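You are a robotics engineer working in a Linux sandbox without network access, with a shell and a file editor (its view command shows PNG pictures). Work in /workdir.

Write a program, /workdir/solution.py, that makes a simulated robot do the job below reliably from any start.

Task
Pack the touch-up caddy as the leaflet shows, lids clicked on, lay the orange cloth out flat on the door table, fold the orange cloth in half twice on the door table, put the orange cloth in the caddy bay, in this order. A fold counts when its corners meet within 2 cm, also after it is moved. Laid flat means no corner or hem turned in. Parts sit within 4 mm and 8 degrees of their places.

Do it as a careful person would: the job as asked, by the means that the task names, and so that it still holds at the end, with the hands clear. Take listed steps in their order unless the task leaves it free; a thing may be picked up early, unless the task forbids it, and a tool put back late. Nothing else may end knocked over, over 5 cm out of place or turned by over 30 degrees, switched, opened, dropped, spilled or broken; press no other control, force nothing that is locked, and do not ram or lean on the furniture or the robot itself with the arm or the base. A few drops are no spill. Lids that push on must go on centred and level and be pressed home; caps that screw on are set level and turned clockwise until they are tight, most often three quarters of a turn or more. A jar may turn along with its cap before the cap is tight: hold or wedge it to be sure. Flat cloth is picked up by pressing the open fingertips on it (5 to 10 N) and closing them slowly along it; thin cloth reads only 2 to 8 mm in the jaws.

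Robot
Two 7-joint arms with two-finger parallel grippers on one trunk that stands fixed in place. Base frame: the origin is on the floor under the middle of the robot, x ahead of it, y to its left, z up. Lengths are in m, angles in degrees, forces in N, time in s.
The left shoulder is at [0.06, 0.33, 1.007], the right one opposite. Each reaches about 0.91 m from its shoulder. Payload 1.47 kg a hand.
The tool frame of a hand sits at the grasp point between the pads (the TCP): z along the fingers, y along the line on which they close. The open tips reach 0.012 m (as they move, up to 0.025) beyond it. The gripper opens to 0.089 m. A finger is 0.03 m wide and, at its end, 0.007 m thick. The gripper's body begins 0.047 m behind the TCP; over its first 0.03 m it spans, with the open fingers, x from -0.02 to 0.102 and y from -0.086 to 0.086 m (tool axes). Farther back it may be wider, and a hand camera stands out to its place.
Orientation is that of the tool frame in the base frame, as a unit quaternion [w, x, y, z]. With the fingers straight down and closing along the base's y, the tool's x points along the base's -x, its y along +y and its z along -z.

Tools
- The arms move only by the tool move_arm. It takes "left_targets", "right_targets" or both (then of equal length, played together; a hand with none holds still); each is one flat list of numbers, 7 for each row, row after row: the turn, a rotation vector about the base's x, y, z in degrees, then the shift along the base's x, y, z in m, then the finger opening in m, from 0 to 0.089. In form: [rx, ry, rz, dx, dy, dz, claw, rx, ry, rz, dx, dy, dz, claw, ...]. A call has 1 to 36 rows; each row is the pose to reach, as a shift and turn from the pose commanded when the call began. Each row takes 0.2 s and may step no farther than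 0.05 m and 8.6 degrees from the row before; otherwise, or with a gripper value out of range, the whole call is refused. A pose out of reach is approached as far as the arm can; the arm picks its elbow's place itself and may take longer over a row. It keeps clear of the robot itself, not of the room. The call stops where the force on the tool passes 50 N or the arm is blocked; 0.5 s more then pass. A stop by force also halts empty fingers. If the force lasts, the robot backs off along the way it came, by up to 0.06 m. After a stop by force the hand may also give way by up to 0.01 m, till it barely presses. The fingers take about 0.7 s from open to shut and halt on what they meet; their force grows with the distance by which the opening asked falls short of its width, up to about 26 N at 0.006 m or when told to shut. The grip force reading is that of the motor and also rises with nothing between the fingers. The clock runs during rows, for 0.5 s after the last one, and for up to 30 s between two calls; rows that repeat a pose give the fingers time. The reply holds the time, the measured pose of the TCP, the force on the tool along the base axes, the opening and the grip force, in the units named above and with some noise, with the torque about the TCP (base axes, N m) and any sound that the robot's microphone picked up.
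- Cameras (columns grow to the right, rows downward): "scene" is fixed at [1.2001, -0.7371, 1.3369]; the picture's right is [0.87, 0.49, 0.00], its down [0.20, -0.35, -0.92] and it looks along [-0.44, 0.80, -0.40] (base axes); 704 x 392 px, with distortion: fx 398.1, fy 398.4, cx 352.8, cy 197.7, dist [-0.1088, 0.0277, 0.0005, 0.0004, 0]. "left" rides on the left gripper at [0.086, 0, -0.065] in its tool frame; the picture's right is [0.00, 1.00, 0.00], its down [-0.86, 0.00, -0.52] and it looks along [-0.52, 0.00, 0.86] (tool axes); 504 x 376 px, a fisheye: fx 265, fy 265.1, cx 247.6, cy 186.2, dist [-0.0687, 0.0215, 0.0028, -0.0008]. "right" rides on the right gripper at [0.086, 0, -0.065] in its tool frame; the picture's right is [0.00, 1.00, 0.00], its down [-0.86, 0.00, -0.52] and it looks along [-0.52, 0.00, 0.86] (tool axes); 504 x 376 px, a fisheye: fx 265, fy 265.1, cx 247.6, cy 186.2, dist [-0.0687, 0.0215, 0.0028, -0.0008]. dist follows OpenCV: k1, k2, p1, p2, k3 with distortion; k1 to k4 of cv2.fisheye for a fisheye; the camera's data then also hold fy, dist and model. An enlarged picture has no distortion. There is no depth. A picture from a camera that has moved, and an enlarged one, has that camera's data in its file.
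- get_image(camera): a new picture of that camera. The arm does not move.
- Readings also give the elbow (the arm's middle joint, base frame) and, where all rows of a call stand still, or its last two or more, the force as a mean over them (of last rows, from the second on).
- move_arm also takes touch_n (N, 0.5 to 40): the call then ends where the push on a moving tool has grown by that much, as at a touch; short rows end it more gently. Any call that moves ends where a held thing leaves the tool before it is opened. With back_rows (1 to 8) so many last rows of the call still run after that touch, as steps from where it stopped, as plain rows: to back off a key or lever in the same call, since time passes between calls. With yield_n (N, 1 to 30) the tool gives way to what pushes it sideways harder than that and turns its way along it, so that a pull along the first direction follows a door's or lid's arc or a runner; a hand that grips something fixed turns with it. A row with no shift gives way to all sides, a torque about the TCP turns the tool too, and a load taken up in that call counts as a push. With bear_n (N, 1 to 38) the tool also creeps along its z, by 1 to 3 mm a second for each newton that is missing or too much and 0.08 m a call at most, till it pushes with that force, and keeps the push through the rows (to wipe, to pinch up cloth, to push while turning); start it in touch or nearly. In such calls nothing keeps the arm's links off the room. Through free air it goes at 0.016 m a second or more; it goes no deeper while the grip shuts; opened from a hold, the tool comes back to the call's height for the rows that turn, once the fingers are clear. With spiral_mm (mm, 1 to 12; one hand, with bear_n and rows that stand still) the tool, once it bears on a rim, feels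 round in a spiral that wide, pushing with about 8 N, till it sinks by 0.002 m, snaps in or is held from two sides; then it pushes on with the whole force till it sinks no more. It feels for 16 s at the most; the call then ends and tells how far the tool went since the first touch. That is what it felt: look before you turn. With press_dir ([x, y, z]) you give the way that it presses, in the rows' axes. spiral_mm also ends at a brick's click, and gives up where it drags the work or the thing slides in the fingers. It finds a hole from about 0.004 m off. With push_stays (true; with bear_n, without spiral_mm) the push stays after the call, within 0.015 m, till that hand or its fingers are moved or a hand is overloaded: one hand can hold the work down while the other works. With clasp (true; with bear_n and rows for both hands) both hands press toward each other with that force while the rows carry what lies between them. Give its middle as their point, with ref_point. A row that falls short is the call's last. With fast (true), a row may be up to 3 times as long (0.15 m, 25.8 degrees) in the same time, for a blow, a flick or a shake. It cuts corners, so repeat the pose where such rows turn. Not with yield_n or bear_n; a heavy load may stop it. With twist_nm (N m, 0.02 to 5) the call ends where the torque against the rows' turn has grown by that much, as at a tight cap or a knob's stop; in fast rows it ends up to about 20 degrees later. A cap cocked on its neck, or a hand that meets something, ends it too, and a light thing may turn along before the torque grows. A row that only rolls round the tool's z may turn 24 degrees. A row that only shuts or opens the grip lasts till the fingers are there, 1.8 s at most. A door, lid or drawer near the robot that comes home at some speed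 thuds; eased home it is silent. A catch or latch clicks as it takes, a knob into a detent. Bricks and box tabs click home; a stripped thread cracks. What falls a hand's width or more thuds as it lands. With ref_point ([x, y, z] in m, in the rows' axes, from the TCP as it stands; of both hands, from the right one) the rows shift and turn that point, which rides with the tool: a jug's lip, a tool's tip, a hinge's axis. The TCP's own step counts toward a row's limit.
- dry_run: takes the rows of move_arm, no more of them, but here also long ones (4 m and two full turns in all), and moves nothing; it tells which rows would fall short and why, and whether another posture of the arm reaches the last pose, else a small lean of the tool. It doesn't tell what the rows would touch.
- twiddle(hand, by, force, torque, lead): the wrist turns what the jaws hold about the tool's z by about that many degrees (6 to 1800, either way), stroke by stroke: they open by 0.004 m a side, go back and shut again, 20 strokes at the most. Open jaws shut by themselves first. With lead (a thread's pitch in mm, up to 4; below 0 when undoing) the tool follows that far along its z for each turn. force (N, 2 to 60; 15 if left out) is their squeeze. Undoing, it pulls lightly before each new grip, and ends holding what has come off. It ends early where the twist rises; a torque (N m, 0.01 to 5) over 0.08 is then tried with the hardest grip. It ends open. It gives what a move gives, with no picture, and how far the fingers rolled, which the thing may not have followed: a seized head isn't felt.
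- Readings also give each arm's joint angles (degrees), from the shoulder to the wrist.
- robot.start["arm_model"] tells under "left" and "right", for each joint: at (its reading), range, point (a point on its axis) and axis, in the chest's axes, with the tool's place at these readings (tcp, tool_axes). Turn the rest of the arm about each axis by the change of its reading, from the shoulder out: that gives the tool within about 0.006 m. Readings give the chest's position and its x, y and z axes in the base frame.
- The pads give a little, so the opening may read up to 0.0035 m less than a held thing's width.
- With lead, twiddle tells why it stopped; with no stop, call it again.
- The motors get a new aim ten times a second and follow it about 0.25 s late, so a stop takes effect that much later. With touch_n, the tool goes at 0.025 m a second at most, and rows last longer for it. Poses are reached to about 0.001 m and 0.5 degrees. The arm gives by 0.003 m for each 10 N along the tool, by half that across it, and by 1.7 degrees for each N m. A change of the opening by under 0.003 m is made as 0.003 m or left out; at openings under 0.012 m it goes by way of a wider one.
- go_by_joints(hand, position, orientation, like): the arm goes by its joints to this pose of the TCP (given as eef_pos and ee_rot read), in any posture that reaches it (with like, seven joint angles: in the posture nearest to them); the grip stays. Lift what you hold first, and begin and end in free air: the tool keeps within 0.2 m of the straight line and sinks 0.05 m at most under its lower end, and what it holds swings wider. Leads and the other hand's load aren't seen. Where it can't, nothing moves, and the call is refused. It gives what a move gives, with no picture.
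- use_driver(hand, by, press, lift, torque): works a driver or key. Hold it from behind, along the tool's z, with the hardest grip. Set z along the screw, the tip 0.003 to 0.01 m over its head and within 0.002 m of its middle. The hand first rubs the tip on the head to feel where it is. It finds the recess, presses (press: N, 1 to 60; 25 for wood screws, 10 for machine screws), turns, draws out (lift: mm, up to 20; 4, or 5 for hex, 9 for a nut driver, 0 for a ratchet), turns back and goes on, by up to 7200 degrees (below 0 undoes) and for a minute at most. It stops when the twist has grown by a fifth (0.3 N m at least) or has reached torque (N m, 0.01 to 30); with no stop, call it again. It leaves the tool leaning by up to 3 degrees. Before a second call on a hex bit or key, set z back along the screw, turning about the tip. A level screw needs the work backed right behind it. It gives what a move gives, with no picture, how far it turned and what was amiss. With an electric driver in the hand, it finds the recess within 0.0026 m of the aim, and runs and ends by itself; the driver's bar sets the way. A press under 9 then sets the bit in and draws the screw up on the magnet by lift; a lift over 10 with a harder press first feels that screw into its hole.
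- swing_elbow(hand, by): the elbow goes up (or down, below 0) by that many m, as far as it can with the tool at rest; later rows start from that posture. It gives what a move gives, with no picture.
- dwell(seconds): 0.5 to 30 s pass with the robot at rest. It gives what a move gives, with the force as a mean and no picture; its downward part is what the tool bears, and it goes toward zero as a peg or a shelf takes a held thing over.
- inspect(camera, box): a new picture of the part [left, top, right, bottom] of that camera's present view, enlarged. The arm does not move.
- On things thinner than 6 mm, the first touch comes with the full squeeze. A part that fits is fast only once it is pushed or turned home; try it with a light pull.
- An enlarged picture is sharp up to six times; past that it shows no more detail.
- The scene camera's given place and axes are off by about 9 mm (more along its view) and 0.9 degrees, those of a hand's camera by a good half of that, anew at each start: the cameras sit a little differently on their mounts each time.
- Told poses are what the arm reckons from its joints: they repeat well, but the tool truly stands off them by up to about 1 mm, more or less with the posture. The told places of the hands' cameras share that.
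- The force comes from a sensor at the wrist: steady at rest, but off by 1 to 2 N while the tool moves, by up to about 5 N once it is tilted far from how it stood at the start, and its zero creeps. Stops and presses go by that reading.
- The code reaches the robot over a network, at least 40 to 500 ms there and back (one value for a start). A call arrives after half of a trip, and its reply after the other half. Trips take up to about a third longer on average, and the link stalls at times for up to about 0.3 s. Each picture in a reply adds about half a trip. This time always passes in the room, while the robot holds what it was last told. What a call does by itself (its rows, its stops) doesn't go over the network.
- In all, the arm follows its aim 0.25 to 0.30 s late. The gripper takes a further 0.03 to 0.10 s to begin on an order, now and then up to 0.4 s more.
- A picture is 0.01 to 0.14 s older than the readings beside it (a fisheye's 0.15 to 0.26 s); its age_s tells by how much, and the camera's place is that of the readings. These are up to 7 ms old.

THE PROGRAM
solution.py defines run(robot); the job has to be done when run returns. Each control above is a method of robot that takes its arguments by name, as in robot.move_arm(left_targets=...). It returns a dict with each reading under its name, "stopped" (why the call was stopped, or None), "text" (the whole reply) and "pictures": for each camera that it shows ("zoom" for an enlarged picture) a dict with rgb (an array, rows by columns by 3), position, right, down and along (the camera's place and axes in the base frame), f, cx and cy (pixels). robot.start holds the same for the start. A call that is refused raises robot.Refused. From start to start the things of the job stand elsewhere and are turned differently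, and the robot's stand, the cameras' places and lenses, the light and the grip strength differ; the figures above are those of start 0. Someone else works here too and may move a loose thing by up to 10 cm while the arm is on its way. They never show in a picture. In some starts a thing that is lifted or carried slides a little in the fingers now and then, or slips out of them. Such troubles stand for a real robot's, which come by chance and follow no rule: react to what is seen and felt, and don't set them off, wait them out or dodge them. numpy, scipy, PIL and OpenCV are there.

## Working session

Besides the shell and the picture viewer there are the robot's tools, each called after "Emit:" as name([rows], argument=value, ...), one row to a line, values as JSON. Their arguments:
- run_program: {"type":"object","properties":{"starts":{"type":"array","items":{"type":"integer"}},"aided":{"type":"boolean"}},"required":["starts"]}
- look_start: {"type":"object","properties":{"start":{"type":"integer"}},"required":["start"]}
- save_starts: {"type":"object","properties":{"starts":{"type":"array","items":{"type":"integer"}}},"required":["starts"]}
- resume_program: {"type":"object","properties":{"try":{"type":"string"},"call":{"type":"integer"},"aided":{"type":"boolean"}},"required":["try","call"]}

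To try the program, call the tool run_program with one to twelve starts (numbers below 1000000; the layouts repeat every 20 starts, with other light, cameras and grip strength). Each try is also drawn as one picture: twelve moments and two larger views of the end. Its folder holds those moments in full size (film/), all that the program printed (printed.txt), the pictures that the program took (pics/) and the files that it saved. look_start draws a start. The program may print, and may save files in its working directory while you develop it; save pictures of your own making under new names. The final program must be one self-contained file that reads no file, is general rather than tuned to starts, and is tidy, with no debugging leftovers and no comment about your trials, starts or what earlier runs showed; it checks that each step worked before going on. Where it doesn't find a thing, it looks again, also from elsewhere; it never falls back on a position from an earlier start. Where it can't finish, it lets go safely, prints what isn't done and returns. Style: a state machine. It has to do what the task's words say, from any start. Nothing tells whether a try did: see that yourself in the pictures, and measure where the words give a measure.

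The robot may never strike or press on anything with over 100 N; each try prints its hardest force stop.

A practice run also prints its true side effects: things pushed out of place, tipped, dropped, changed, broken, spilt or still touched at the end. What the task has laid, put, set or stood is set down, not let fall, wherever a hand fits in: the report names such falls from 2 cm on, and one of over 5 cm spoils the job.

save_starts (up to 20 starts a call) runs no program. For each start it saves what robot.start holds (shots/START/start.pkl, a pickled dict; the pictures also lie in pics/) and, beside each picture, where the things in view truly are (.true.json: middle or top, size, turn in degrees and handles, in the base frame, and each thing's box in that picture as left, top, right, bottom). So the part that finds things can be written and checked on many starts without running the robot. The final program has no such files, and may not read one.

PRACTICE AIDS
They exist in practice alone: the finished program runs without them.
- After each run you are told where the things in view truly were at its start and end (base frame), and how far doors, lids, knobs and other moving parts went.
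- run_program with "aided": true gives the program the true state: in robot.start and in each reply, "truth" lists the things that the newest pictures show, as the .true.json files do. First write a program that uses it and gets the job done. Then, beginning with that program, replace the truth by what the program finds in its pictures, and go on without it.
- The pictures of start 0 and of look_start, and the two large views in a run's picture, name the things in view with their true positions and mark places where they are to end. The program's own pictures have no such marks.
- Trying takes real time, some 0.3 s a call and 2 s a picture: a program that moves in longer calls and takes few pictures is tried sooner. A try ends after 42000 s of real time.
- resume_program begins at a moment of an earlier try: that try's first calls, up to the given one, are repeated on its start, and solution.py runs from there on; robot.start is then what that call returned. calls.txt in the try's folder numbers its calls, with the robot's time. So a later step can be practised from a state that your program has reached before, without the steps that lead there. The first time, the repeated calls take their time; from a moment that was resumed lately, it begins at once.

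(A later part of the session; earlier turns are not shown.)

Emit:
run_program(starts=[41,42,43,44,45,47,49,51,53,56,57,58], aided=true)

```text
start 41: the program ran to its end; ended at 925 s after 555 calls; force stops 0; side effects: none; picture: runs/028_start41/film.png
truly, at the start (base frame, m): white touch-up jar middle [0.47, 0.748, 0.906], turned 90.0 degrees; white wax stick middle [0.59, 0.68, 0.892], turned 90.0 degrees; sage touch-up jar middle [0.47, 0.612, 0.906], turned 90.0 degrees; sage wax stick middle [0.62, 0.719, 0.892], turned -92.0 degrees; walnut touch-up jar middle [0.47, 0.68, 0.906], turned 90.0 degrees; walnut wax stick middle [0.59, 0.612, 0.892], turned 90.0 degrees; stain marker middle [0.5, 0.646, 0.921], turned 90.0 degrees; jar lid middle [0.53, 0.612, 0.891], turned 90.0 degrees; jar lid middle [0.53, 0.68, 0.891], turned 90.0 degrees; jar lid middle [0.53, 0.748, 0.891], turned 90.0 degrees; orange cloth middle [0.627, 0.357, 0.899], its own corners [[0.664, 0.319, 0.881], [0.697, 0.411, 0.881], [0.625, 0.418, 0.924], [0.555, 0.288, 0.892]], 20% lying open; door table top [0.7, 0.5, 0.88], turned 90.0 degrees; caddy bay top [0.531, 0.68, 0.885], turned 90.0 degrees; leaflet middle [0.534, 0.081, 1.013], turned 87.0 degrees; teal t-shirt middle [0.556, -0.252, 0.918], its own corners (two of the hem, then the upper outer ends) [[0.637, -0.264, 0.882], [0.548, -0.279, 0.881], [0.537, -0.152, 0.881], [0.61, -0.328, 0.882]], the middle of its top edge [0.468, -0.192, 0.882], 16% lying open
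truly, at the end (base frame, m): white touch-up jar middle [0.518, 0.735, 0.903], turned 22.0 degrees; white wax stick middle [0.716, 0.613, 0.905], turned 90.0 degrees; sage touch-up jar middle [0.591, 0.669, 0.906], turned 94.0 degrees; sage wax stick middle [0.677, 0.687, 0.904], turned 180.0 degrees; walnut touch-up jar middle [0.671, 0.753, 0.906], turned 105.0 degrees; walnut wax stick middle [0.716, 0.753, 0.905], turned 91.0 degrees; stain marker middle [0.516, 0.648, 0.921], turned 90.0 degrees; jar lid middle [0.546, 0.614, 0.891], turned 90.0 degrees; jar lid middle [0.546, 0.682, 0.891], turned 91.0 degrees; jar lid middle [0.56, 0.773, 0.891], turned 60.0 degrees; orange cloth middle [0.387, 0.072, 0.866], its own corners [[0.413, -0.028, 0.882], [0.454, 0.003, 0.895], [0.427, -0.008, 0.883], [0.427, -0.007, 0.881]], 19% lying open; door table top [0.7, 0.5, 0.88], turned 90.0 degrees; caddy bay top [0.546, 0.682, 0.885], turned 90.0 degrees; leaflet middle [0.538, 0.073, 1.013], turned 84.0 degrees; teal t-shirt middle [0.556, -0.252, 0.918], its own corners (two of the hem, then the upper outer ends) [[0.637, -0.264, 0.882], [0.548, -0.279, 0.881], [0.537, -0.152, 0.881], [0.61, -0.328, 0.882]], the middle of its top edge [0.468, -0.192, 0.882], 16% lying open

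start 42: the program ran to its end; ended at 651 s after 373 calls; force stops 0; side effects: none; picture: runs/028_start42/film.png
truly, at the start (base frame, m): white touch-up jar middle [0.47, 0.698, 0.906], turned 90.0 degrees; white wax stick middle [0.59, 0.63, 0.892], turned 90.0 degrees; sage touch-up jar middle [0.47, 0.562, 0.906], turned 90.0 degrees; sage wax stick middle [0.603, 0.72, 0.892], turned 160.0 degrees; walnut touch-up jar middle [0.47, 0.63, 0.906], turned 90.0 degrees; walnut wax stick middle [0.59, 0.562, 0.892], turned 90.0 degrees; stain marker middle [0.5, 0.596, 0.921], turned 90.0 degrees; jar lid middle [0.53, 0.562, 0.891], turned 90.0 degrees; jar lid middle [0.53, 0.63, 0.891], turned 90.0 degrees; jar lid middle [0.53, 0.698, 0.891], turned 90.0 degrees; orange cloth middle [0.69, 0.305, 0.901], its own corners [[0.71, 0.289, 0.881], [0.776, 0.337, 0.884], [0.714, 0.381, 0.911], [0.618, 0.218, 0.892]], 26% lying open; door table top [0.7, 0.45, 0.88], turned 90.0 degrees; caddy bay top [0.53, 0.63, 0.885], turned 90.0 degrees; leaflet middle [0.51, 0.028, 1.013], turned 86.0 degrees; teal t-shirt middle [0.556, -0.302, 0.918], its own corners (two of the hem, then the upper outer ends) [[0.637, -0.314, 0.882], [0.548, -0.329, 0.881], [0.537, -0.202, 0.881], [0.61, -0.377, 0.882]], the middle of its top edge [0.468, -0.242, 0.882], 16% lying open
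truly, at the end (base frame, m): white touch-up jar middle [0.591, 0.567, 0.902], turned 77.0 degrees; white wax stick middle [0.7, 0.561, 0.905], turned 90.0 degrees; sage touch-up jar middle [0.655, 0.63, 0.906], turned 93.0 degrees; sage wax stick middle [0.623, 0.654, 0.892], turned -90.0 degrees; walnut touch-up jar middle [0.588, 0.723, 0.902], turned 90.0 degrees; walnut wax stick middle [0.699, 0.7, 0.905], turned 90.0 degrees; stain marker middle [0.571, 0.666, 0.892], turned -8.0 degrees; jar lid middle [0.655, 0.63, 0.927], turned 165.0 degrees; jar lid middle [0.62, 0.565, 0.903], turned 83.0 degrees; jar lid middle [0.597, 0.67, 0.891], turned 53.0 degrees; orange cloth middle [0.518, 0.625, 0.893], its own corners [[0.451, 0.547, 0.886], [0.434, 0.555, 0.886], [0.431, 0.565, 0.886], [0.448, 0.56, 0.886]], 25% lying open; door table top [0.7, 0.45, 0.88], turned 90.0 degrees; caddy bay top [0.53, 0.63, 0.885], turned 90.0 degrees; leaflet middle [0.514, 0.031, 1.013], turned 85.0 degrees; teal t-shirt middle [0.556, -0.302, 0.918], its own corners (two of the hem, then the upper outer ends) [[0.637, -0.314, 0.882], [0.548, -0.329, 0.881], [0.537, -0.202, 0.881], [0.61, -0.377, 0.882]], the middle of its top edge [0.468, -0.242, 0.882], 16% lying open

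start 43: the program ran to its end; ended at 639 s after 388 calls; force stops 0; side effects: none; picture: runs/028_start43/film.png
truly, at the start (base frame, m): white touch-up jar middle [0.47, 0.748, 0.906], turned 90.0 degrees; white wax stick middle [0.59, 0.68, 0.892], turned 90.0 degrees; sage touch-up jar middle [0.47, 0.612, 0.906], turned 90.0 degrees; sage wax stick middle [0.59, 0.748, 0.892], turned 90.0 degrees; walnut touch-up jar middle [0.47, 0.68, 0.906], turned 90.0 degrees; walnut wax stick middle [0.59, 0.612, 0.892], turned 90.0 degrees; stain marker middle [0.5, 0.646, 0.921], turned 90.0 degrees; jar lid middle [0.53, 0.612, 0.891], turned 90.0 degrees; jar lid middle [0.53, 0.68, 0.891], turned 90.0 degrees; jar lid middle [0.53, 0.748, 0.891], turned 90.0 degrees; orange cloth middle [0.733, 0.427, 0.899], its own corners [[0.759, 0.375, 0.881], [0.823, 0.455, 0.882], [0.754, 0.511, 0.887], [0.638, 0.309, 0.881]], 32% lying open; door table top [0.7, 0.5, 0.88], turned 90.0 degrees; caddy bay top [0.53, 0.68, 0.885], turned 90.0 degrees; leaflet middle [0.47, 0.07, 1.013], turned 90.0 degrees; teal t-shirt middle [0.556, -0.252, 0.918], its own corners (two of the hem, then the upper outer ends) [[0.637, -0.264, 0.882], [0.548, -0.279, 0.881], [0.537, -0.152, 0.881], [0.61, -0.327, 0.882]], the middle of its top edge [0.468, -0.192, 0.882], 16% lying open; touch-up caddy middle [0.57, 0.68, 0.892], turned 90.0 degrees
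truly, at the end (base frame, m): white touch-up jar middle [0.655, 0.611, 0.906], turned 96.0 degrees; white wax stick middle [0.699, 0.611, 0.905], turned 90.0 degrees; sage touch-up jar middle [0.654, 0.681, 0.906], turned 112.0 degrees; sage wax stick middle [0.7, 0.681, 0.905], turned 90.0 degrees; walnut touch-up jar middle [0.655, 0.751, 0.906], turned 113.0 degrees; walnut wax stick middle [0.7, 0.751, 0.905], turned 90.0 degrees; stain marker middle [0.585, 0.719, 0.892], turned 120.0 degrees; jar lid middle [0.655, 0.611, 0.928], turned 165.0 degrees; jar lid middle [0.654, 0.681, 0.927], turned 73.0 degrees; jar lid middle [0.655, 0.751, 0.927], turned 55.0 degrees; orange cloth middle [0.538, 0.639, 0.902], its own corners [[0.468, 0.609, 0.888], [0.478, 0.593, 0.886], [0.568, 0.491, 0.885], [0.515, 0.537, 0.898]], 27% lying open; door table top [0.7, 0.5, 0.88], turned 90.0 degrees; caddy bay top [0.53, 0.68, 0.885], turned 90.0 degrees; leaflet middle [0.477, 0.073, 1.013], turned 89.0 degrees; teal t-shirt middle [0.556, -0.252, 0.918], its own corners (two of the hem, then the upper outer ends) [[0.637, -0.264, 0.882], [0.548, -0.279, 0.881], [0.537, -0.152, 0.881], [0.61, -0.327, 0.882]], the middle of its top edge [0.468, -0.192, 0.882], 16% lying open

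start 44: the program ran to its end; ended at 733 s after 437 calls; force stops 0; side effects: none; picture: runs/028_start44/film.png
truly, at the start (base frame, m): white touch-up jar middle [0.47, 0.748, 0.906], turned 90.0 degrees; white wax stick middle [0.59, 0.68, 0.892], turned 90.0 degrees; sage touch-up jar middle [0.47, 0.612, 0.906], turned 90.0 degrees; sage wax stick middle [0.613, 0.806, 0.887], turned -2.0 degrees; walnut touch-up jar middle [0.47, 0.68, 0.906], turned 90.0 degrees; walnut wax stick middle [0.59, 0.612, 0.892], turned 90.0 degrees; stain marker middle [0.5, 0.646, 0.921], turned 90.0 degrees; jar lid middle [0.53, 0.612, 0.891], turned 90.0 degrees; jar lid middle [0.53, 0.68, 0.891], turned 90.0 degrees; jar lid middle [0.53, 0.748, 0.891], turned 90.0 degrees; orange cloth middle [0.735, 0.378, 0.9], its own corners [[0.754, 0.342, 0.881], [0.822, 0.417, 0.881], [0.772, 0.451, 0.926], [0.63, 0.272, 0.881]], 28% lying open; door table top [0.7, 0.5, 0.88], turned 90.0 degrees; caddy bay top [0.53, 0.68, 0.885], turned 90.0 degrees; leaflet middle [0.508, 0.084, 1.013], turned 92.0 degrees; teal t-shirt middle [0.556, -0.252, 0.918], its own corners (two of the hem, then the upper outer ends) [[0.637, -0.264, 0.882], [0.548, -0.279, 0.881], [0.537, -0.152, 0.881], [0.61, -0.327, 0.882]], the middle of its top edge [0.468, -0.192, 0.882], 16% lying open; touch-up caddy middle [0.57, 0.68, 0.892], turned 90.0 degrees
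truly, at the end (base frame, m): white touch-up jar middle [0.764, 0.631, 0.906], turned 93.0 degrees; white wax stick middle [0.822, 0.641, 0.904], turned 123.0 degrees; sage touch-up jar middle [0.786, 0.596, 0.903], turned 14.0 degrees; sage wax stick middle [0.819, 0.716, 0.905], turned -58.0 degrees; walnut touch-up jar middle [0.742, 0.751, 0.906], turned 138.0 degrees; walnut wax stick middle [0.78, 0.775, 0.905], turned 123.0 degrees; stain marker middle [0.631, 0.587, 0.892], turned 81.0 degrees; jar lid middle [0.686, 0.583, 0.891], turned 142.0 degrees; jar lid middle [0.752, 0.57, 0.891], turned 40.0 degrees; jar lid middle [0.742, 0.751, 0.928], turned -160.0 degrees; orange cloth middle [0.677, 0.623, 0.895], its own corners [[0.652, 0.525, 0.887], [0.663, 0.527, 0.887], [0.657, 0.525, 0.886], [0.657, 0.531, 0.885]], 24% lying open; door table top [0.7, 0.5, 0.88], turned 90.0 degrees; caddy bay top [0.676, 0.624, 0.885], turned 123.0 degrees; leaflet middle [0.514, 0.084, 1.013], turned 90.0 degrees; teal t-shirt middle [0.556, -0.252, 0.918], its own corners (two of the hem, then the upper outer ends) [[0.637, -0.264, 0.882], [0.548, -0.279, 0.881], [0.537, -0.152, 0.881], [0.61, -0.327, 0.882]], the middle of its top edge [0.468, -0.192, 0.882], 16% lying open

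start 45: the program ran to its end; ended at 719 s after 411 calls; force stops 0; side effects: tu cloth on the floor; picture: runs/028_start45/film.png
truly, at the start (base frame, m): white touch-up jar middle [0.47, 0.748, 0.906], turned 90.0 degrees; white wax stick middle [0.59, 0.68, 0.892], turned 90.0 degrees; sage touch-up jar middle [0.47, 0.612, 0.906], turned 90.0 degrees; sage wax stick middle [0.648, 0.807, 0.887], turned 5.0 degrees; walnut touch-up jar middle [0.47, 0.68, 0.906], turned 90.0 degrees; walnut wax stick middle [0.59, 0.612, 0.892], turned 90.0 degrees; stain marker middle [0.5, 0.646, 0.921], turned 90.0 degrees; jar lid middle [0.53, 0.612, 0.891], turned 90.0 degrees; jar lid middle [0.53, 0.68, 0.891], turned 90.0 degrees; jar lid middle [0.53, 0.748, 0.891], turned 90.0 degrees; orange cloth middle [0.67, 0.346, 0.903], its own corners [[0.698, 0.319, 0.881], [0.75, 0.395, 0.888], [0.689, 0.402, 0.91], [0.567, 0.249, 0.912]], 27% lying open; door table top [0.7, 0.5, 0.88], turned 90.0 degrees; caddy bay top [0.53, 0.68, 0.885], turned 90.0 degrees; leaflet middle [0.492, 0.083, 1.013], turned 92.0 degrees; teal t-shirt middle [0.556, -0.252, 0.918], its own corners (two of the hem, then the upper outer ends) [[0.637, -0.264, 0.882], [0.548, -0.279, 0.881], [0.537, -0.152, 0.881], [0.61, -0.327, 0.882]], the middle of its top edge [0.468, -0.192, 0.882], 16% lying open
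truly, at the end (base frame, m): white touch-up jar middle [0.705, 0.622, 0.902], turned 105.0 degrees; white wax stick middle [0.766, 0.619, 0.904], turned 111.0 degrees; sage touch-up jar middle [0.727, 0.578, 0.903], turned -161.0 degrees; sage wax stick middle [0.776, 0.692, 0.905], turned -67.0 degrees; walnut touch-up jar middle [0.708, 0.739, 0.906], turned 127.0 degrees; walnut wax stick middle [0.749, 0.758, 0.905], turned 112.0 degrees; stain marker middle [0.562, 0.61, 0.892], turned -160.0 degrees; jar lid middle [0.756, 0.608, 0.903], turned 112.0 degrees; jar lid middle [0.692, 0.56, 0.891], turned 41.0 degrees; jar lid middle [0.708, 0.739, 0.927], turned 39.0 degrees; orange cloth middle [0.377, 0.084, 0.014], its own corners [[0.506, 0.05, 0.001], [0.297, 0.077, 0.001], [0.304, 0.082, 0.005], [0.319, 0.044, 0.007]], 31% lying open; door table top [0.7, 0.5, 0.88], turned 90.0 degrees; caddy bay top [0.62, 0.628, 0.885], turned 112.0 degrees; leaflet middle [0.498, 0.079, 1.013], turned 90.0 degrees; teal t-shirt middle [0.556, -0.252, 0.918], its own corners (two of the hem, then the upper outer ends) [[0.637, -0.264, 0.882], [0.548, -0.279, 0.881], [0.537, -0.152, 0.881], [0.61, -0.327, 0.882]], the middle of its top edge [0.468, -0.192, 0.882], 16% lying open

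start 47: the program ran to its end; ended at 824 s after 486 calls; force stops 0; side effects: tu cloth on the floor; picture: runs/028_start47/film.png
truly, at the start (base frame, m): white touch-up jar middle [0.47, 0.748, 0.906], turned 90.0 degrees; white wax stick middle [0.59, 0.68, 0.892], turned 90.0 degrees; sage touch-up jar middle [0.47, 0.612, 0.906], turned 90.0 degrees; sage wax stick middle [0.59, 0.748, 0.892], turned 90.0 degrees; walnut touch-up jar middle [0.47, 0.68, 0.906], turned 90.0 degrees; walnut wax stick middle [0.59, 0.612, 0.892], turned 90.0 degrees; stain marker middle [0.5, 0.646, 0.921], turned 90.0 degrees; jar lid middle [0.53, 0.612, 0.891], turned 90.0 degrees; jar lid middle [0.53, 0.68, 0.891], turned 90.0 degrees; jar lid middle [0.53, 0.748, 0.891], turned 90.0 degrees; orange cloth middle [0.669, 0.398, 0.899], its own corners [[0.694, 0.358, 0.881], [0.753, 0.44, 0.881], [0.693, 0.475, 0.904], [0.582, 0.29, 0.913]], 29% lying open; door table top [0.7, 0.5, 0.88], turned 90.0 degrees; caddy bay top [0.531, 0.68, 0.885], turned 90.0 degrees; leaflet middle [0.487, 0.084, 1.013], turned 88.0 degrees; teal t-shirt middle [0.556, -0.252, 0.918], its own corners (two of the hem, then the upper outer ends) [[0.637, -0.264, 0.882], [0.548, -0.279, 0.881], [0.537, -0.152, 0.881], [0.61, -0.328, 0.882]], the middle of its top edge [0.468, -0.192, 0.882], 16% lying open
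truly, at the end (base frame, m): white touch-up jar middle [0.654, 0.611, 0.906], turned 93.0 degrees; white wax stick middle [0.7, 0.611, 0.905], turned 90.0 degrees; sage touch-up jar middle [0.654, 0.68, 0.906], turned 104.0 degrees; sage wax stick middle [0.7, 0.681, 0.905], turned 90.0 degrees; walnut touch-up jar middle [0.656, 0.751, 0.906], turned 105.0 degrees; walnut wax stick middle [0.699, 0.75, 0.905], turned 90.0 degrees; stain marker middle [0.655, 0.715, 0.921], turned 90.0 degrees; jar lid middle [0.654, 0.679, 0.928], turned -178.0 degrees; jar lid middle [0.572, 0.732, 0.891], turned -178.0 degrees; jar lid middle [0.605, 0.747, 0.891], turned 136.0 degrees; orange cloth middle [0.393, 0.108, 0.01], its own corners [[0.314, 0.017, 0.002], [0.272, 0.025, 0.002], [0.568, 0.061, 0.001], [0.367, 0.114, 0.001]], 34% lying open; door table top [0.7, 0.5, 0.88], turned 90.0 degrees; caddy bay top [0.531, 0.68, 0.885], turned 90.0 degrees; leaflet middle [0.495, 0.081, 1.013], turned 86.0 degrees; teal t-shirt middle [0.556, -0.252, 0.918], its own corners (two of the hem, then the upper outer ends) [[0.637, -0.264, 0.882], [0.548, -0.279, 0.881], [0.537, -0.152, 0.881], [0.61, -0.328, 0.882]], the middle of its top edge [0.468, -0.192, 0.882], 16% lying open

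start 49: the program ran to its end; ended at 534 s after 305 calls; force stops 0; side effects: none; picture: runs/028_start49/film.png
truly, at the start (base frame, m): white touch-up jar middle [0.47, 0.648, 0.906], turned 90.0 degrees; white wax stick middle [0.59, 0.58, 0.892], turned 90.0 degrees; sage touch-up jar middle [0.47, 0.512, 0.906], turned 90.0 degrees; sage wax stick middle [0.59, 0.648, 0.892], turned 90.0 degrees; walnut touch-up jar middle [0.47, 0.58, 0.906], turned 90.0 degrees; walnut wax stick middle [0.59, 0.512, 0.892], turned 90.0 degrees; stain marker middle [0.5, 0.546, 0.921], turned 90.0 degrees; jar lid middle [0.53, 0.512, 0.891], turned 90.0 degrees; jar lid middle [0.53, 0.58, 0.891], turned 90.0 degrees; jar lid middle [0.53, 0.648, 0.891], turned 90.0 degrees; orange cloth middle [0.695, 0.285, 0.899], its own corners [[0.718, 0.25, 0.881], [0.773, 0.331, 0.889], [0.709, 0.373, 0.901], [0.618, 0.168, 0.908]], 32% lying open; door table top [0.7, 0.4, 0.88], turned 90.0 degrees; caddy bay top [0.53, 0.58, 0.885], turned 90.0 degrees; leaflet middle [0.537, -0.015, 1.013], turned 92.0 degrees; touch-up caddy middle [0.57, 0.58, 0.892], turned 90.0 degrees
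truly, at the end (base frame, m): white touch-up jar middle [0.655, 0.511, 0.906], turned 90.0 degrees; white wax stick middle [0.699, 0.511, 0.905], turned 90.0 degrees; sage touch-up jar middle [0.654, 0.581, 0.906], turned 105.0 degrees; sage wax stick middle [0.7, 0.581, 0.905], turned 89.0 degrees; walnut touch-up jar middle [0.656, 0.651, 0.906], turned 105.0 degrees; walnut wax stick middle [0.7, 0.65, 0.905], turned 90.0 degrees; stain marker middle [0.655, 0.616, 0.921], turned 92.0 degrees; jar lid middle [0.655, 0.511, 0.927], turned 165.0 degrees; jar lid middle [0.654, 0.581, 0.927], turned 74.0 degrees; jar lid middle [0.656, 0.651, 0.927], turned 45.0 degrees; orange cloth middle [0.528, 0.576, 0.888], its own corners [[0.448, 0.511, 0.894], [0.461, 0.491, 0.892], [0.463, 0.493, 0.89], [0.461, 0.508, 0.887]], 27% lying open; door table top [0.7, 0.4, 0.88], turned 90.0 degrees; caddy bay top [0.53, 0.58, 0.885], turned 90.0 degrees; leaflet middle [0.545, -0.016, 1.013], turned 91.0 degrees; teal t-shirt middle [0.556, -0.352, 0.918], its own corners (two of the hem, then the upper outer ends) [[0.637, -0.364, 0.882], [0.548, -0.379, 0.881], [0.537, -0.252, 0.881], [0.61, -0.427, 0.882]], the middle of its top edge [0.468, -0.292, 0.882], 16% lying open

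start 51: the program ran to its end; ended at 584 s after 328 calls; force stops 0; side effects: none; picture: runs/028_start51/film.png
truly, at the start (base frame, m): white touch-up jar middle [0.47, 0.648, 0.906], turned 90.0 degrees; white wax stick middle [0.59, 0.58, 0.892], turned 90.0 degrees; sage touch-up jar middle [0.47, 0.512, 0.906], turned 90.0 degrees; sage wax stick middle [0.62, 0.718, 0.887], turned 151.0 degrees; walnut touch-up jar middle [0.47, 0.58, 0.906], turned 90.0 degrees; walnut wax stick middle [0.59, 0.512, 0.892], turned 90.0 degrees; stain marker middle [0.5, 0.546, 0.921], turned 90.0 degrees; jar lid middle [0.53, 0.512, 0.891], turned 90.0 degrees; jar lid middle [0.53, 0.58, 0.891], turned 90.0 degrees; jar lid middle [0.53, 0.648, 0.891], turned 90.0 degrees; orange cloth middle [0.691, 0.31, 0.901], its own corners [[0.721, 0.27, 0.881], [0.77, 0.352, 0.881], [0.7, 0.385, 0.92], [0.613, 0.186, 0.88]], 31% lying open; door table top [0.7, 0.4, 0.88], turned 90.0 degrees; caddy bay top [0.53, 0.58, 0.885], turned 90.0 degrees; leaflet middle [0.538, -0.017, 1.013], turned 83.0 degrees; touch-up caddy middle [0.57, 0.58, 0.892], turned 90.0 degrees; teal t-shirt middle [0.556, -0.352, 0.918], its own corners (two of the hem, then the upper outer ends) [[0.637, -0.364, 0.882], [0.548, -0.379, 0.881], [0.537, -0.252, 0.881], [0.61, -0.427, 0.882]], the middle of its top edge [0.468, -0.292, 0.882], 16% lying open
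truly, at the end (base frame, m): white touch-up jar middle [0.589, 0.53, 0.903], turned 90.0 degrees; white wax stick middle [0.7, 0.51, 0.905], turned 90.0 degrees; sage touch-up jar middle [0.654, 0.581, 0.906], turned 105.0 degrees; sage wax stick middle [0.7, 0.581, 0.905], turned -90.0 degrees; walnut touch-up jar middle [0.655, 0.651, 0.906], turned 105.0 degrees; walnut wax stick middle [0.699, 0.651, 0.905], turned 90.0 degrees; stain marker middle [0.655, 0.615, 0.921], turned 90.0 degrees; jar lid middle [0.611, 0.567, 0.891], turned 118.0 degrees; jar lid middle [0.654, 0.581, 0.927], turned 75.0 degrees; jar lid middle [0.655, 0.651, 0.927], turned 45.0 degrees; orange cloth middle [0.525, 0.581, 0.892], its own corners [[0.453, 0.509, 0.886], [0.452, 0.508, 0.89], [0.452, 0.5, 0.887], [0.46, 0.503, 0.886]], 25% lying open; door table top [0.7, 0.4, 0.88], turned 90.0 degrees; caddy bay top [0.53, 0.58, 0.885], turned 90.0 degrees; leaflet middle [0.543, -0.018, 1.013], turned 82.0 degrees; teal t-shirt middle [0.556, -0.352, 0.918], its own corners (two of the hem, then the upper outer ends) [[0.637, -0.364, 0.882], [0.548, -0.379, 0.881], [0.537, -0.252, 0.881], [0.61, -0.427, 0.882]], the middle of its top edge [0.468, -0.292, 0.882], 16% lying open

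start 53: the program ran to its end; ended at 1087 s after 477 calls; force stops 0; side effects: tu cloth on the floor; picture: runs/028_start53/film.png
truly, at the start (base frame, m): white touch-up jar middle [0.47, 0.748, 0.906], turned 90.0 degrees; white wax stick middle [0.59, 0.68, 0.892], turned 90.0 degrees; sage touch-up jar middle [0.47, 0.612, 0.906], turned 90.0 degrees; sage wax stick middle [0.59, 0.748, 0.892], turned 90.0 degrees; walnut touch-up jar middle [0.47, 0.68, 0.906], turned 90.0 degrees; walnut wax stick middle [0.59, 0.612, 0.892], turned 90.0 degrees; stain marker middle [0.5, 0.646, 0.921], turned 90.0 degrees; jar lid middle [0.53, 0.612, 0.891], turned 90.0 degrees; jar lid middle [0.53, 0.68, 0.891], turned 90.0 degrees; jar lid middle [0.53, 0.748, 0.891], turned 90.0 degrees; orange cloth middle [0.705, 0.364, 0.902], its own corners [[0.716, 0.342, 0.881], [0.762, 0.437, 0.905], [0.718, 0.442, 0.922], [0.633, 0.257, 0.881]], 28% lying open; door table top [0.7, 0.5, 0.88], turned 90.0 degrees; caddy bay top [0.531, 0.68, 0.885], turned 90.0 degrees; leaflet middle [0.485, 0.074, 1.013], turned 91.0 degrees; teal t-shirt middle [0.556, -0.252, 0.918], its own corners (two of the hem, then the upper outer ends) [[0.637, -0.264, 0.882], [0.548, -0.279, 0.881], [0.537, -0.152, 0.881], [0.61, -0.328, 0.882]], the middle of its top edge [0.468, -0.192, 0.882], 16% lying open
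truly, at the end (base frame, m): white touch-up jar middle [0.632, 0.643, 0.902], turned 42.0 degrees; white wax stick middle [0.728, 0.62, 0.905], turned 94.0 degrees; sage touch-up jar middle [0.678, 0.686, 0.906], turned 109.0 degrees; sage wax stick middle [0.724, 0.691, 0.905], turned 94.0 degrees; walnut touch-up jar middle [0.674, 0.758, 0.906], turned 103.0 degrees; walnut wax stick middle [0.719, 0.759, 0.905], turned 94.0 degrees; stain marker middle [0.521, 0.676, 0.892], turned -176.0 degrees; jar lid middle [0.585, 0.676, 0.897], turned 40.0 degrees; jar lid middle [0.55, 0.685, 0.891], turned 94.0 degrees; jar lid middle [0.673, 0.758, 0.928], turned 48.0 degrees; orange cloth middle [0.35, 0.282, 0.014], its own corners [[0.379, 0.301, 0.017], [0.375, 0.409, 0.008], [0.403, 0.15, 0.001], [0.306, 0.149, 0.001]], 28% lying open; door table top [0.7, 0.5, 0.88], turned 90.0 degrees; caddy bay top [0.555, 0.679, 0.885], turned 94.0 degrees; leaflet middle [0.496, 0.071, 1.013], turned 90.0 degrees; teal t-shirt middle [0.556, -0.252, 0.918], its own corners (two of the hem, then the upper outer ends) [[0.637, -0.264, 0.882], [0.548, -0.279, 0.881], [0.537, -0.152, 0.881], [0.61, -0.328, 0.882]], the middle of its top edge [0.468, -0.192, 0.882], 16% lying open

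start 56: the program ran to its end; ended at 824 s after 455 calls; force stops 0; side effects: none; picture: runs/028_start56/film.png
truly, at the start (base frame, m): white touch-up jar middle [0.47, 0.748, 0.906], turned 90.0 degrees; white wax stick middle [0.59, 0.68, 0.892], turned 90.0 degrees; sage touch-up jar middle [0.47, 0.612, 0.906], turned 90.0 degrees; sage wax stick middle [0.616, 0.814, 0.887], turned 158.0 degrees; walnut touch-up jar middle [0.47, 0.68, 0.906], turned 90.0 degrees; walnut wax stick middle [0.59, 0.612, 0.892], turned 90.0 degrees; stain marker middle [0.5, 0.646, 0.921], turned 90.0 degrees; jar lid middle [0.53, 0.612, 0.891], turned 90.0 degrees; jar lid middle [0.53, 0.68, 0.891], turned 90.0 degrees; jar lid middle [0.53, 0.748, 0.891], turned 90.0 degrees; orange cloth middle [0.604, 0.365, 0.9], its own corners [[0.634, 0.331, 0.881], [0.678, 0.399, 0.894], [0.617, 0.445, 0.909], [0.571, 0.348, 0.934]], 21% lying open; door table top [0.7, 0.5, 0.88], turned 90.0 degrees; caddy bay top [0.531, 0.68, 0.885], turned 90.0 degrees; leaflet middle [0.51, 0.081, 1.013], turned 83.0 degrees; teal t-shirt middle [0.556, -0.252, 0.918], its own corners (two of the hem, then the upper outer ends) [[0.637, -0.264, 0.882], [0.548, -0.279, 0.881], [0.537, -0.152, 0.881], [0.61, -0.328, 0.882]], the middle of its top edge [0.468, -0.192, 0.882], 16% lying open; touch-up caddy middle [0.57, 0.68, 0.892], turned 90.0 degrees
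truly, at the end (base frame, m): white touch-up jar middle [0.658, 0.588, 0.906], turned 112.0 degrees; white wax stick middle [0.703, 0.588, 0.905], turned 92.0 degrees; sage touch-up jar middle [0.592, 0.607, 0.903], turned 110.0 degrees; sage wax stick middle [0.7, 0.658, 0.905], turned 92.0 degrees; walnut touch-up jar middle [0.537, 0.631, 0.903], turned 102.0 degrees; walnut wax stick middle [0.698, 0.727, 0.905], turned 92.0 degrees; stain marker middle [0.459, 0.677, 0.892], turned 43.0 degrees; jar lid middle [0.51, 0.566, 0.891], turned 92.0 degrees; jar lid middle [0.564, 0.562, 0.891], turned 49.0 degrees; jar lid middle [0.555, 0.764, 0.91], turned 87.0 degrees; orange cloth middle [0.532, 0.658, 0.902], its own corners [[0.488, 0.572, 0.896], [0.468, 0.591, 0.886], [0.47, 0.588, 0.886], [0.476, 0.583, 0.888]], 24% lying open; door table top [0.7, 0.5, 0.88], turned 90.0 degrees; caddy bay top [0.531, 0.653, 0.885], turned 92.0 degrees; leaflet middle [0.51, 0.08, 1.013], turned 82.0 degrees; teal t-shirt middle [0.556, -0.252, 0.918], its own corners (two of the hem, then the upper outer ends) [[0.637, -0.264, 0.882], [0.548, -0.279, 0.881], [0.537, -0.152, 0.881], [0.61, -0.328, 0.882]], the middle of its top edge [0.468, -0.192, 0.882], 16% lying open

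start 57: the program ran to its end; ended at 495 s after 254 calls; force stops 0; side effects: none; picture: runs/028_start57/film.png
truly, at the start (base frame, m): white touch-up jar middle [0.47, 0.748, 0.906], turned 90.0 degrees; white wax stick middle [0.59, 0.68, 0.892], turned 90.0 degrees; sage touch-up jar middle [0.47, 0.612, 0.906], turned 90.0 degrees; sage wax stick middle [0.638, 0.819, 0.887], turned 172.0 degrees; walnut touch-up jar middle [0.47, 0.68, 0.906], turned 90.0 degrees; walnut wax stick middle [0.59, 0.612, 0.892], turned 90.0 degrees; stain marker middle [0.5, 0.646, 0.921], turned 90.0 degrees; jar lid middle [0.53, 0.612, 0.891], turned 90.0 degrees; jar lid middle [0.53, 0.68, 0.891], turned 90.0 degrees; jar lid middle [0.53, 0.748, 0.891], turned 90.0 degrees; orange cloth middle [0.726, 0.369, 0.9], its own corners [[0.737, 0.349, 0.881], [0.798, 0.414, 0.886], [0.731, 0.457, 0.881], [0.667, 0.252, 0.881]], 29% lying open; door table top [0.7, 0.5, 0.88], turned 90.0 degrees; caddy bay top [0.53, 0.68, 0.885], turned 90.0 degrees; leaflet middle [0.47, 0.07, 1.013], turned 90.0 degrees; teal t-shirt middle [0.556, -0.252, 0.918], its own corners (two of the hem, then the upper outer ends) [[0.637, -0.264, 0.882], [0.548, -0.279, 0.881], [0.537, -0.152, 0.881], [0.61, -0.327, 0.882]], the middle of its top edge [0.468, -0.192, 0.882], 16% lying open
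truly, at the end (base frame, m): white touch-up jar middle [0.47, 0.748, 0.906], turned 90.0 degrees; white wax stick middle [0.699, 0.61, 0.905], turned 90.0 degrees; sage touch-up jar middle [0.47, 0.612, 0.906], turned 90.0 degrees; sage wax stick middle [0.686, 0.87, 0.887], turned 176.0 degrees; walnut touch-up jar middle [0.468, 0.681, 0.906], turned 89.0 degrees; walnut wax stick middle [0.7, 0.75, 0.905], turned 90.0 degrees; stain marker middle [0.494, 0.699, 0.893], turned -4.0 degrees; jar lid middle [0.531, 0.616, 0.891], turned 90.0 degrees; jar lid middle [0.532, 0.694, 0.891], turned 93.0 degrees; jar lid middle [0.53, 0.758, 0.891], turned 89.0 degrees; orange cloth middle [0.548, 0.65, 0.901], its own corners [[0.554, 0.515, 0.881], [0.562, 0.564, 0.88], [0.477, 0.638, 0.913], [0.486, 0.619, 0.896]], 27% lying open; door table top [0.7, 0.5, 0.88], turned 90.0 degrees; caddy bay top [0.53, 0.68, 0.885], turned 90.0 degrees; leaflet middle [0.474, 0.072, 1.013], turned 89.0 degrees; teal t-shirt middle [0.556, -0.252, 0.918], its own corners (two of the hem, then the upper outer ends) [[0.637, -0.264, 0.882], [0.548, -0.279, 0.881], [0.537, -0.152, 0.881], [0.61, -0.327, 0.882]], the middle of its top edge [0.468, -0.192, 0.882], 16% lying open

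start 58: the program ran to its end; ended at 587 s after 312 calls; force stops 0; side effects: none; picture: runs/028_start58/film.png
truly, at the start (base frame, m): white touch-up jar middle [0.47, 0.748, 0.906], turned 90.0 degrees; white wax stick middle [0.59, 0.68, 0.892], turned 90.0 degrees; sage touch-up jar middle [0.47, 0.612, 0.906], turned 90.0 degrees; sage wax stick middle [0.59, 0.748, 0.892], turned 90.0 degrees; walnut touch-up jar middle [0.47, 0.68, 0.906], turned 90.0 degrees; walnut wax stick middle [0.59, 0.612, 0.892], turned 90.0 degrees; stain marker middle [0.5, 0.646, 0.921], turned 90.0 degrees; jar lid middle [0.53, 0.612, 0.891], turned 90.0 degrees; jar lid middle [0.53, 0.68, 0.891], turned 90.0 degrees; jar lid middle [0.53, 0.748, 0.891], turned 90.0 degrees; orange cloth middle [0.625, 0.361, 0.899], its own corners [[0.645, 0.331, 0.881], [0.704, 0.403, 0.881], [0.65, 0.435, 0.913], [0.544, 0.243, 0.884]], 28% lying open; door table top [0.7, 0.5, 0.88], turned 90.0 degrees; caddy bay top [0.531, 0.68, 0.885], turned 90.0 degrees; leaflet middle [0.502, 0.077, 1.013], turned 88.0 degrees; touch-up caddy middle [0.57, 0.68, 0.892], turned 90.0 degrees; teal t-shirt middle [0.556, -0.252, 0.918], its own corners (two of the hem, then the upper outer ends) [[0.637, -0.264, 0.882], [0.548, -0.279, 0.881], [0.537, -0.152, 0.881], [0.61, -0.328, 0.882]], the middle of its top edge [0.468, -0.192, 0.882], 16% lying open
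truly, at the end (base frame, m): white touch-up jar middle [0.654, 0.61, 0.906], turned 91.0 degrees; white wax stick middle [0.7, 0.61, 0.905], turned 90.0 degrees; sage touch-up jar middle [0.654, 0.679, 0.906], turned 103.0 degrees; sage wax stick middle [0.7, 0.68, 0.905], turned 90.0 degrees; walnut touch-up jar middle [0.654, 0.75, 0.906], turned 104.0 degrees; walnut wax stick middle [0.699, 0.75, 0.905], turned 90.0 degrees; stain marker middle [0.655, 0.715, 0.921], turned 90.0 degrees; jar lid middle [0.654, 0.61, 0.927], turned 164.0 degrees; jar lid middle [0.654, 0.679, 0.927], turned -168.0 degrees; jar lid middle [0.654, 0.75, 0.927], turned 45.0 degrees; orange cloth middle [0.405, 0.101, 0.858], its own corners [[0.466, -0.041, 0.893], [0.446, 0.083, 0.885], [0.347, 0.24, 0.765], [0.377, -0.002, 0.746]], 34% lying open; door table top [0.7, 0.5, 0.88], turned 90.0 degrees; caddy bay top [0.531, 0.68, 0.885], turned 90.0 degrees; leaflet middle [0.503, 0.078, 1.013], turned 87.0 degrees; teal t-shirt middle [0.556, -0.252, 0.918], its own corners (two of the hem, then the upper outer ends) [[0.637, -0.264, 0.882], [0.548, -0.279, 0.881], [0.537, -0.152, 0.881], [0.61, -0.328, 0.882]], the middle of its top edge [0.468, -0.192, 0.882], 16% lying open
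```

```bash
cd /workdir; wc -l src/*; ls runs | tail -15
```

```text
  204 src/a_motion.py
  150 src/b_vis.py
  251 src/c_parts.py
   48 src/d_stand.py
  163 src/e_cloth.py
  246 src/f_pack.py
  445 src/g_fold.py
   55 src/h_job.py
   52 src/z_dbg.py
 1614 total
025_start4
026_start4
027_start40
028_start41
028_start42
028_start43
028_start44
028_start45
028_start47
028_start49
028_start51
028_start53
028_start56
028_start57
028_start58
```

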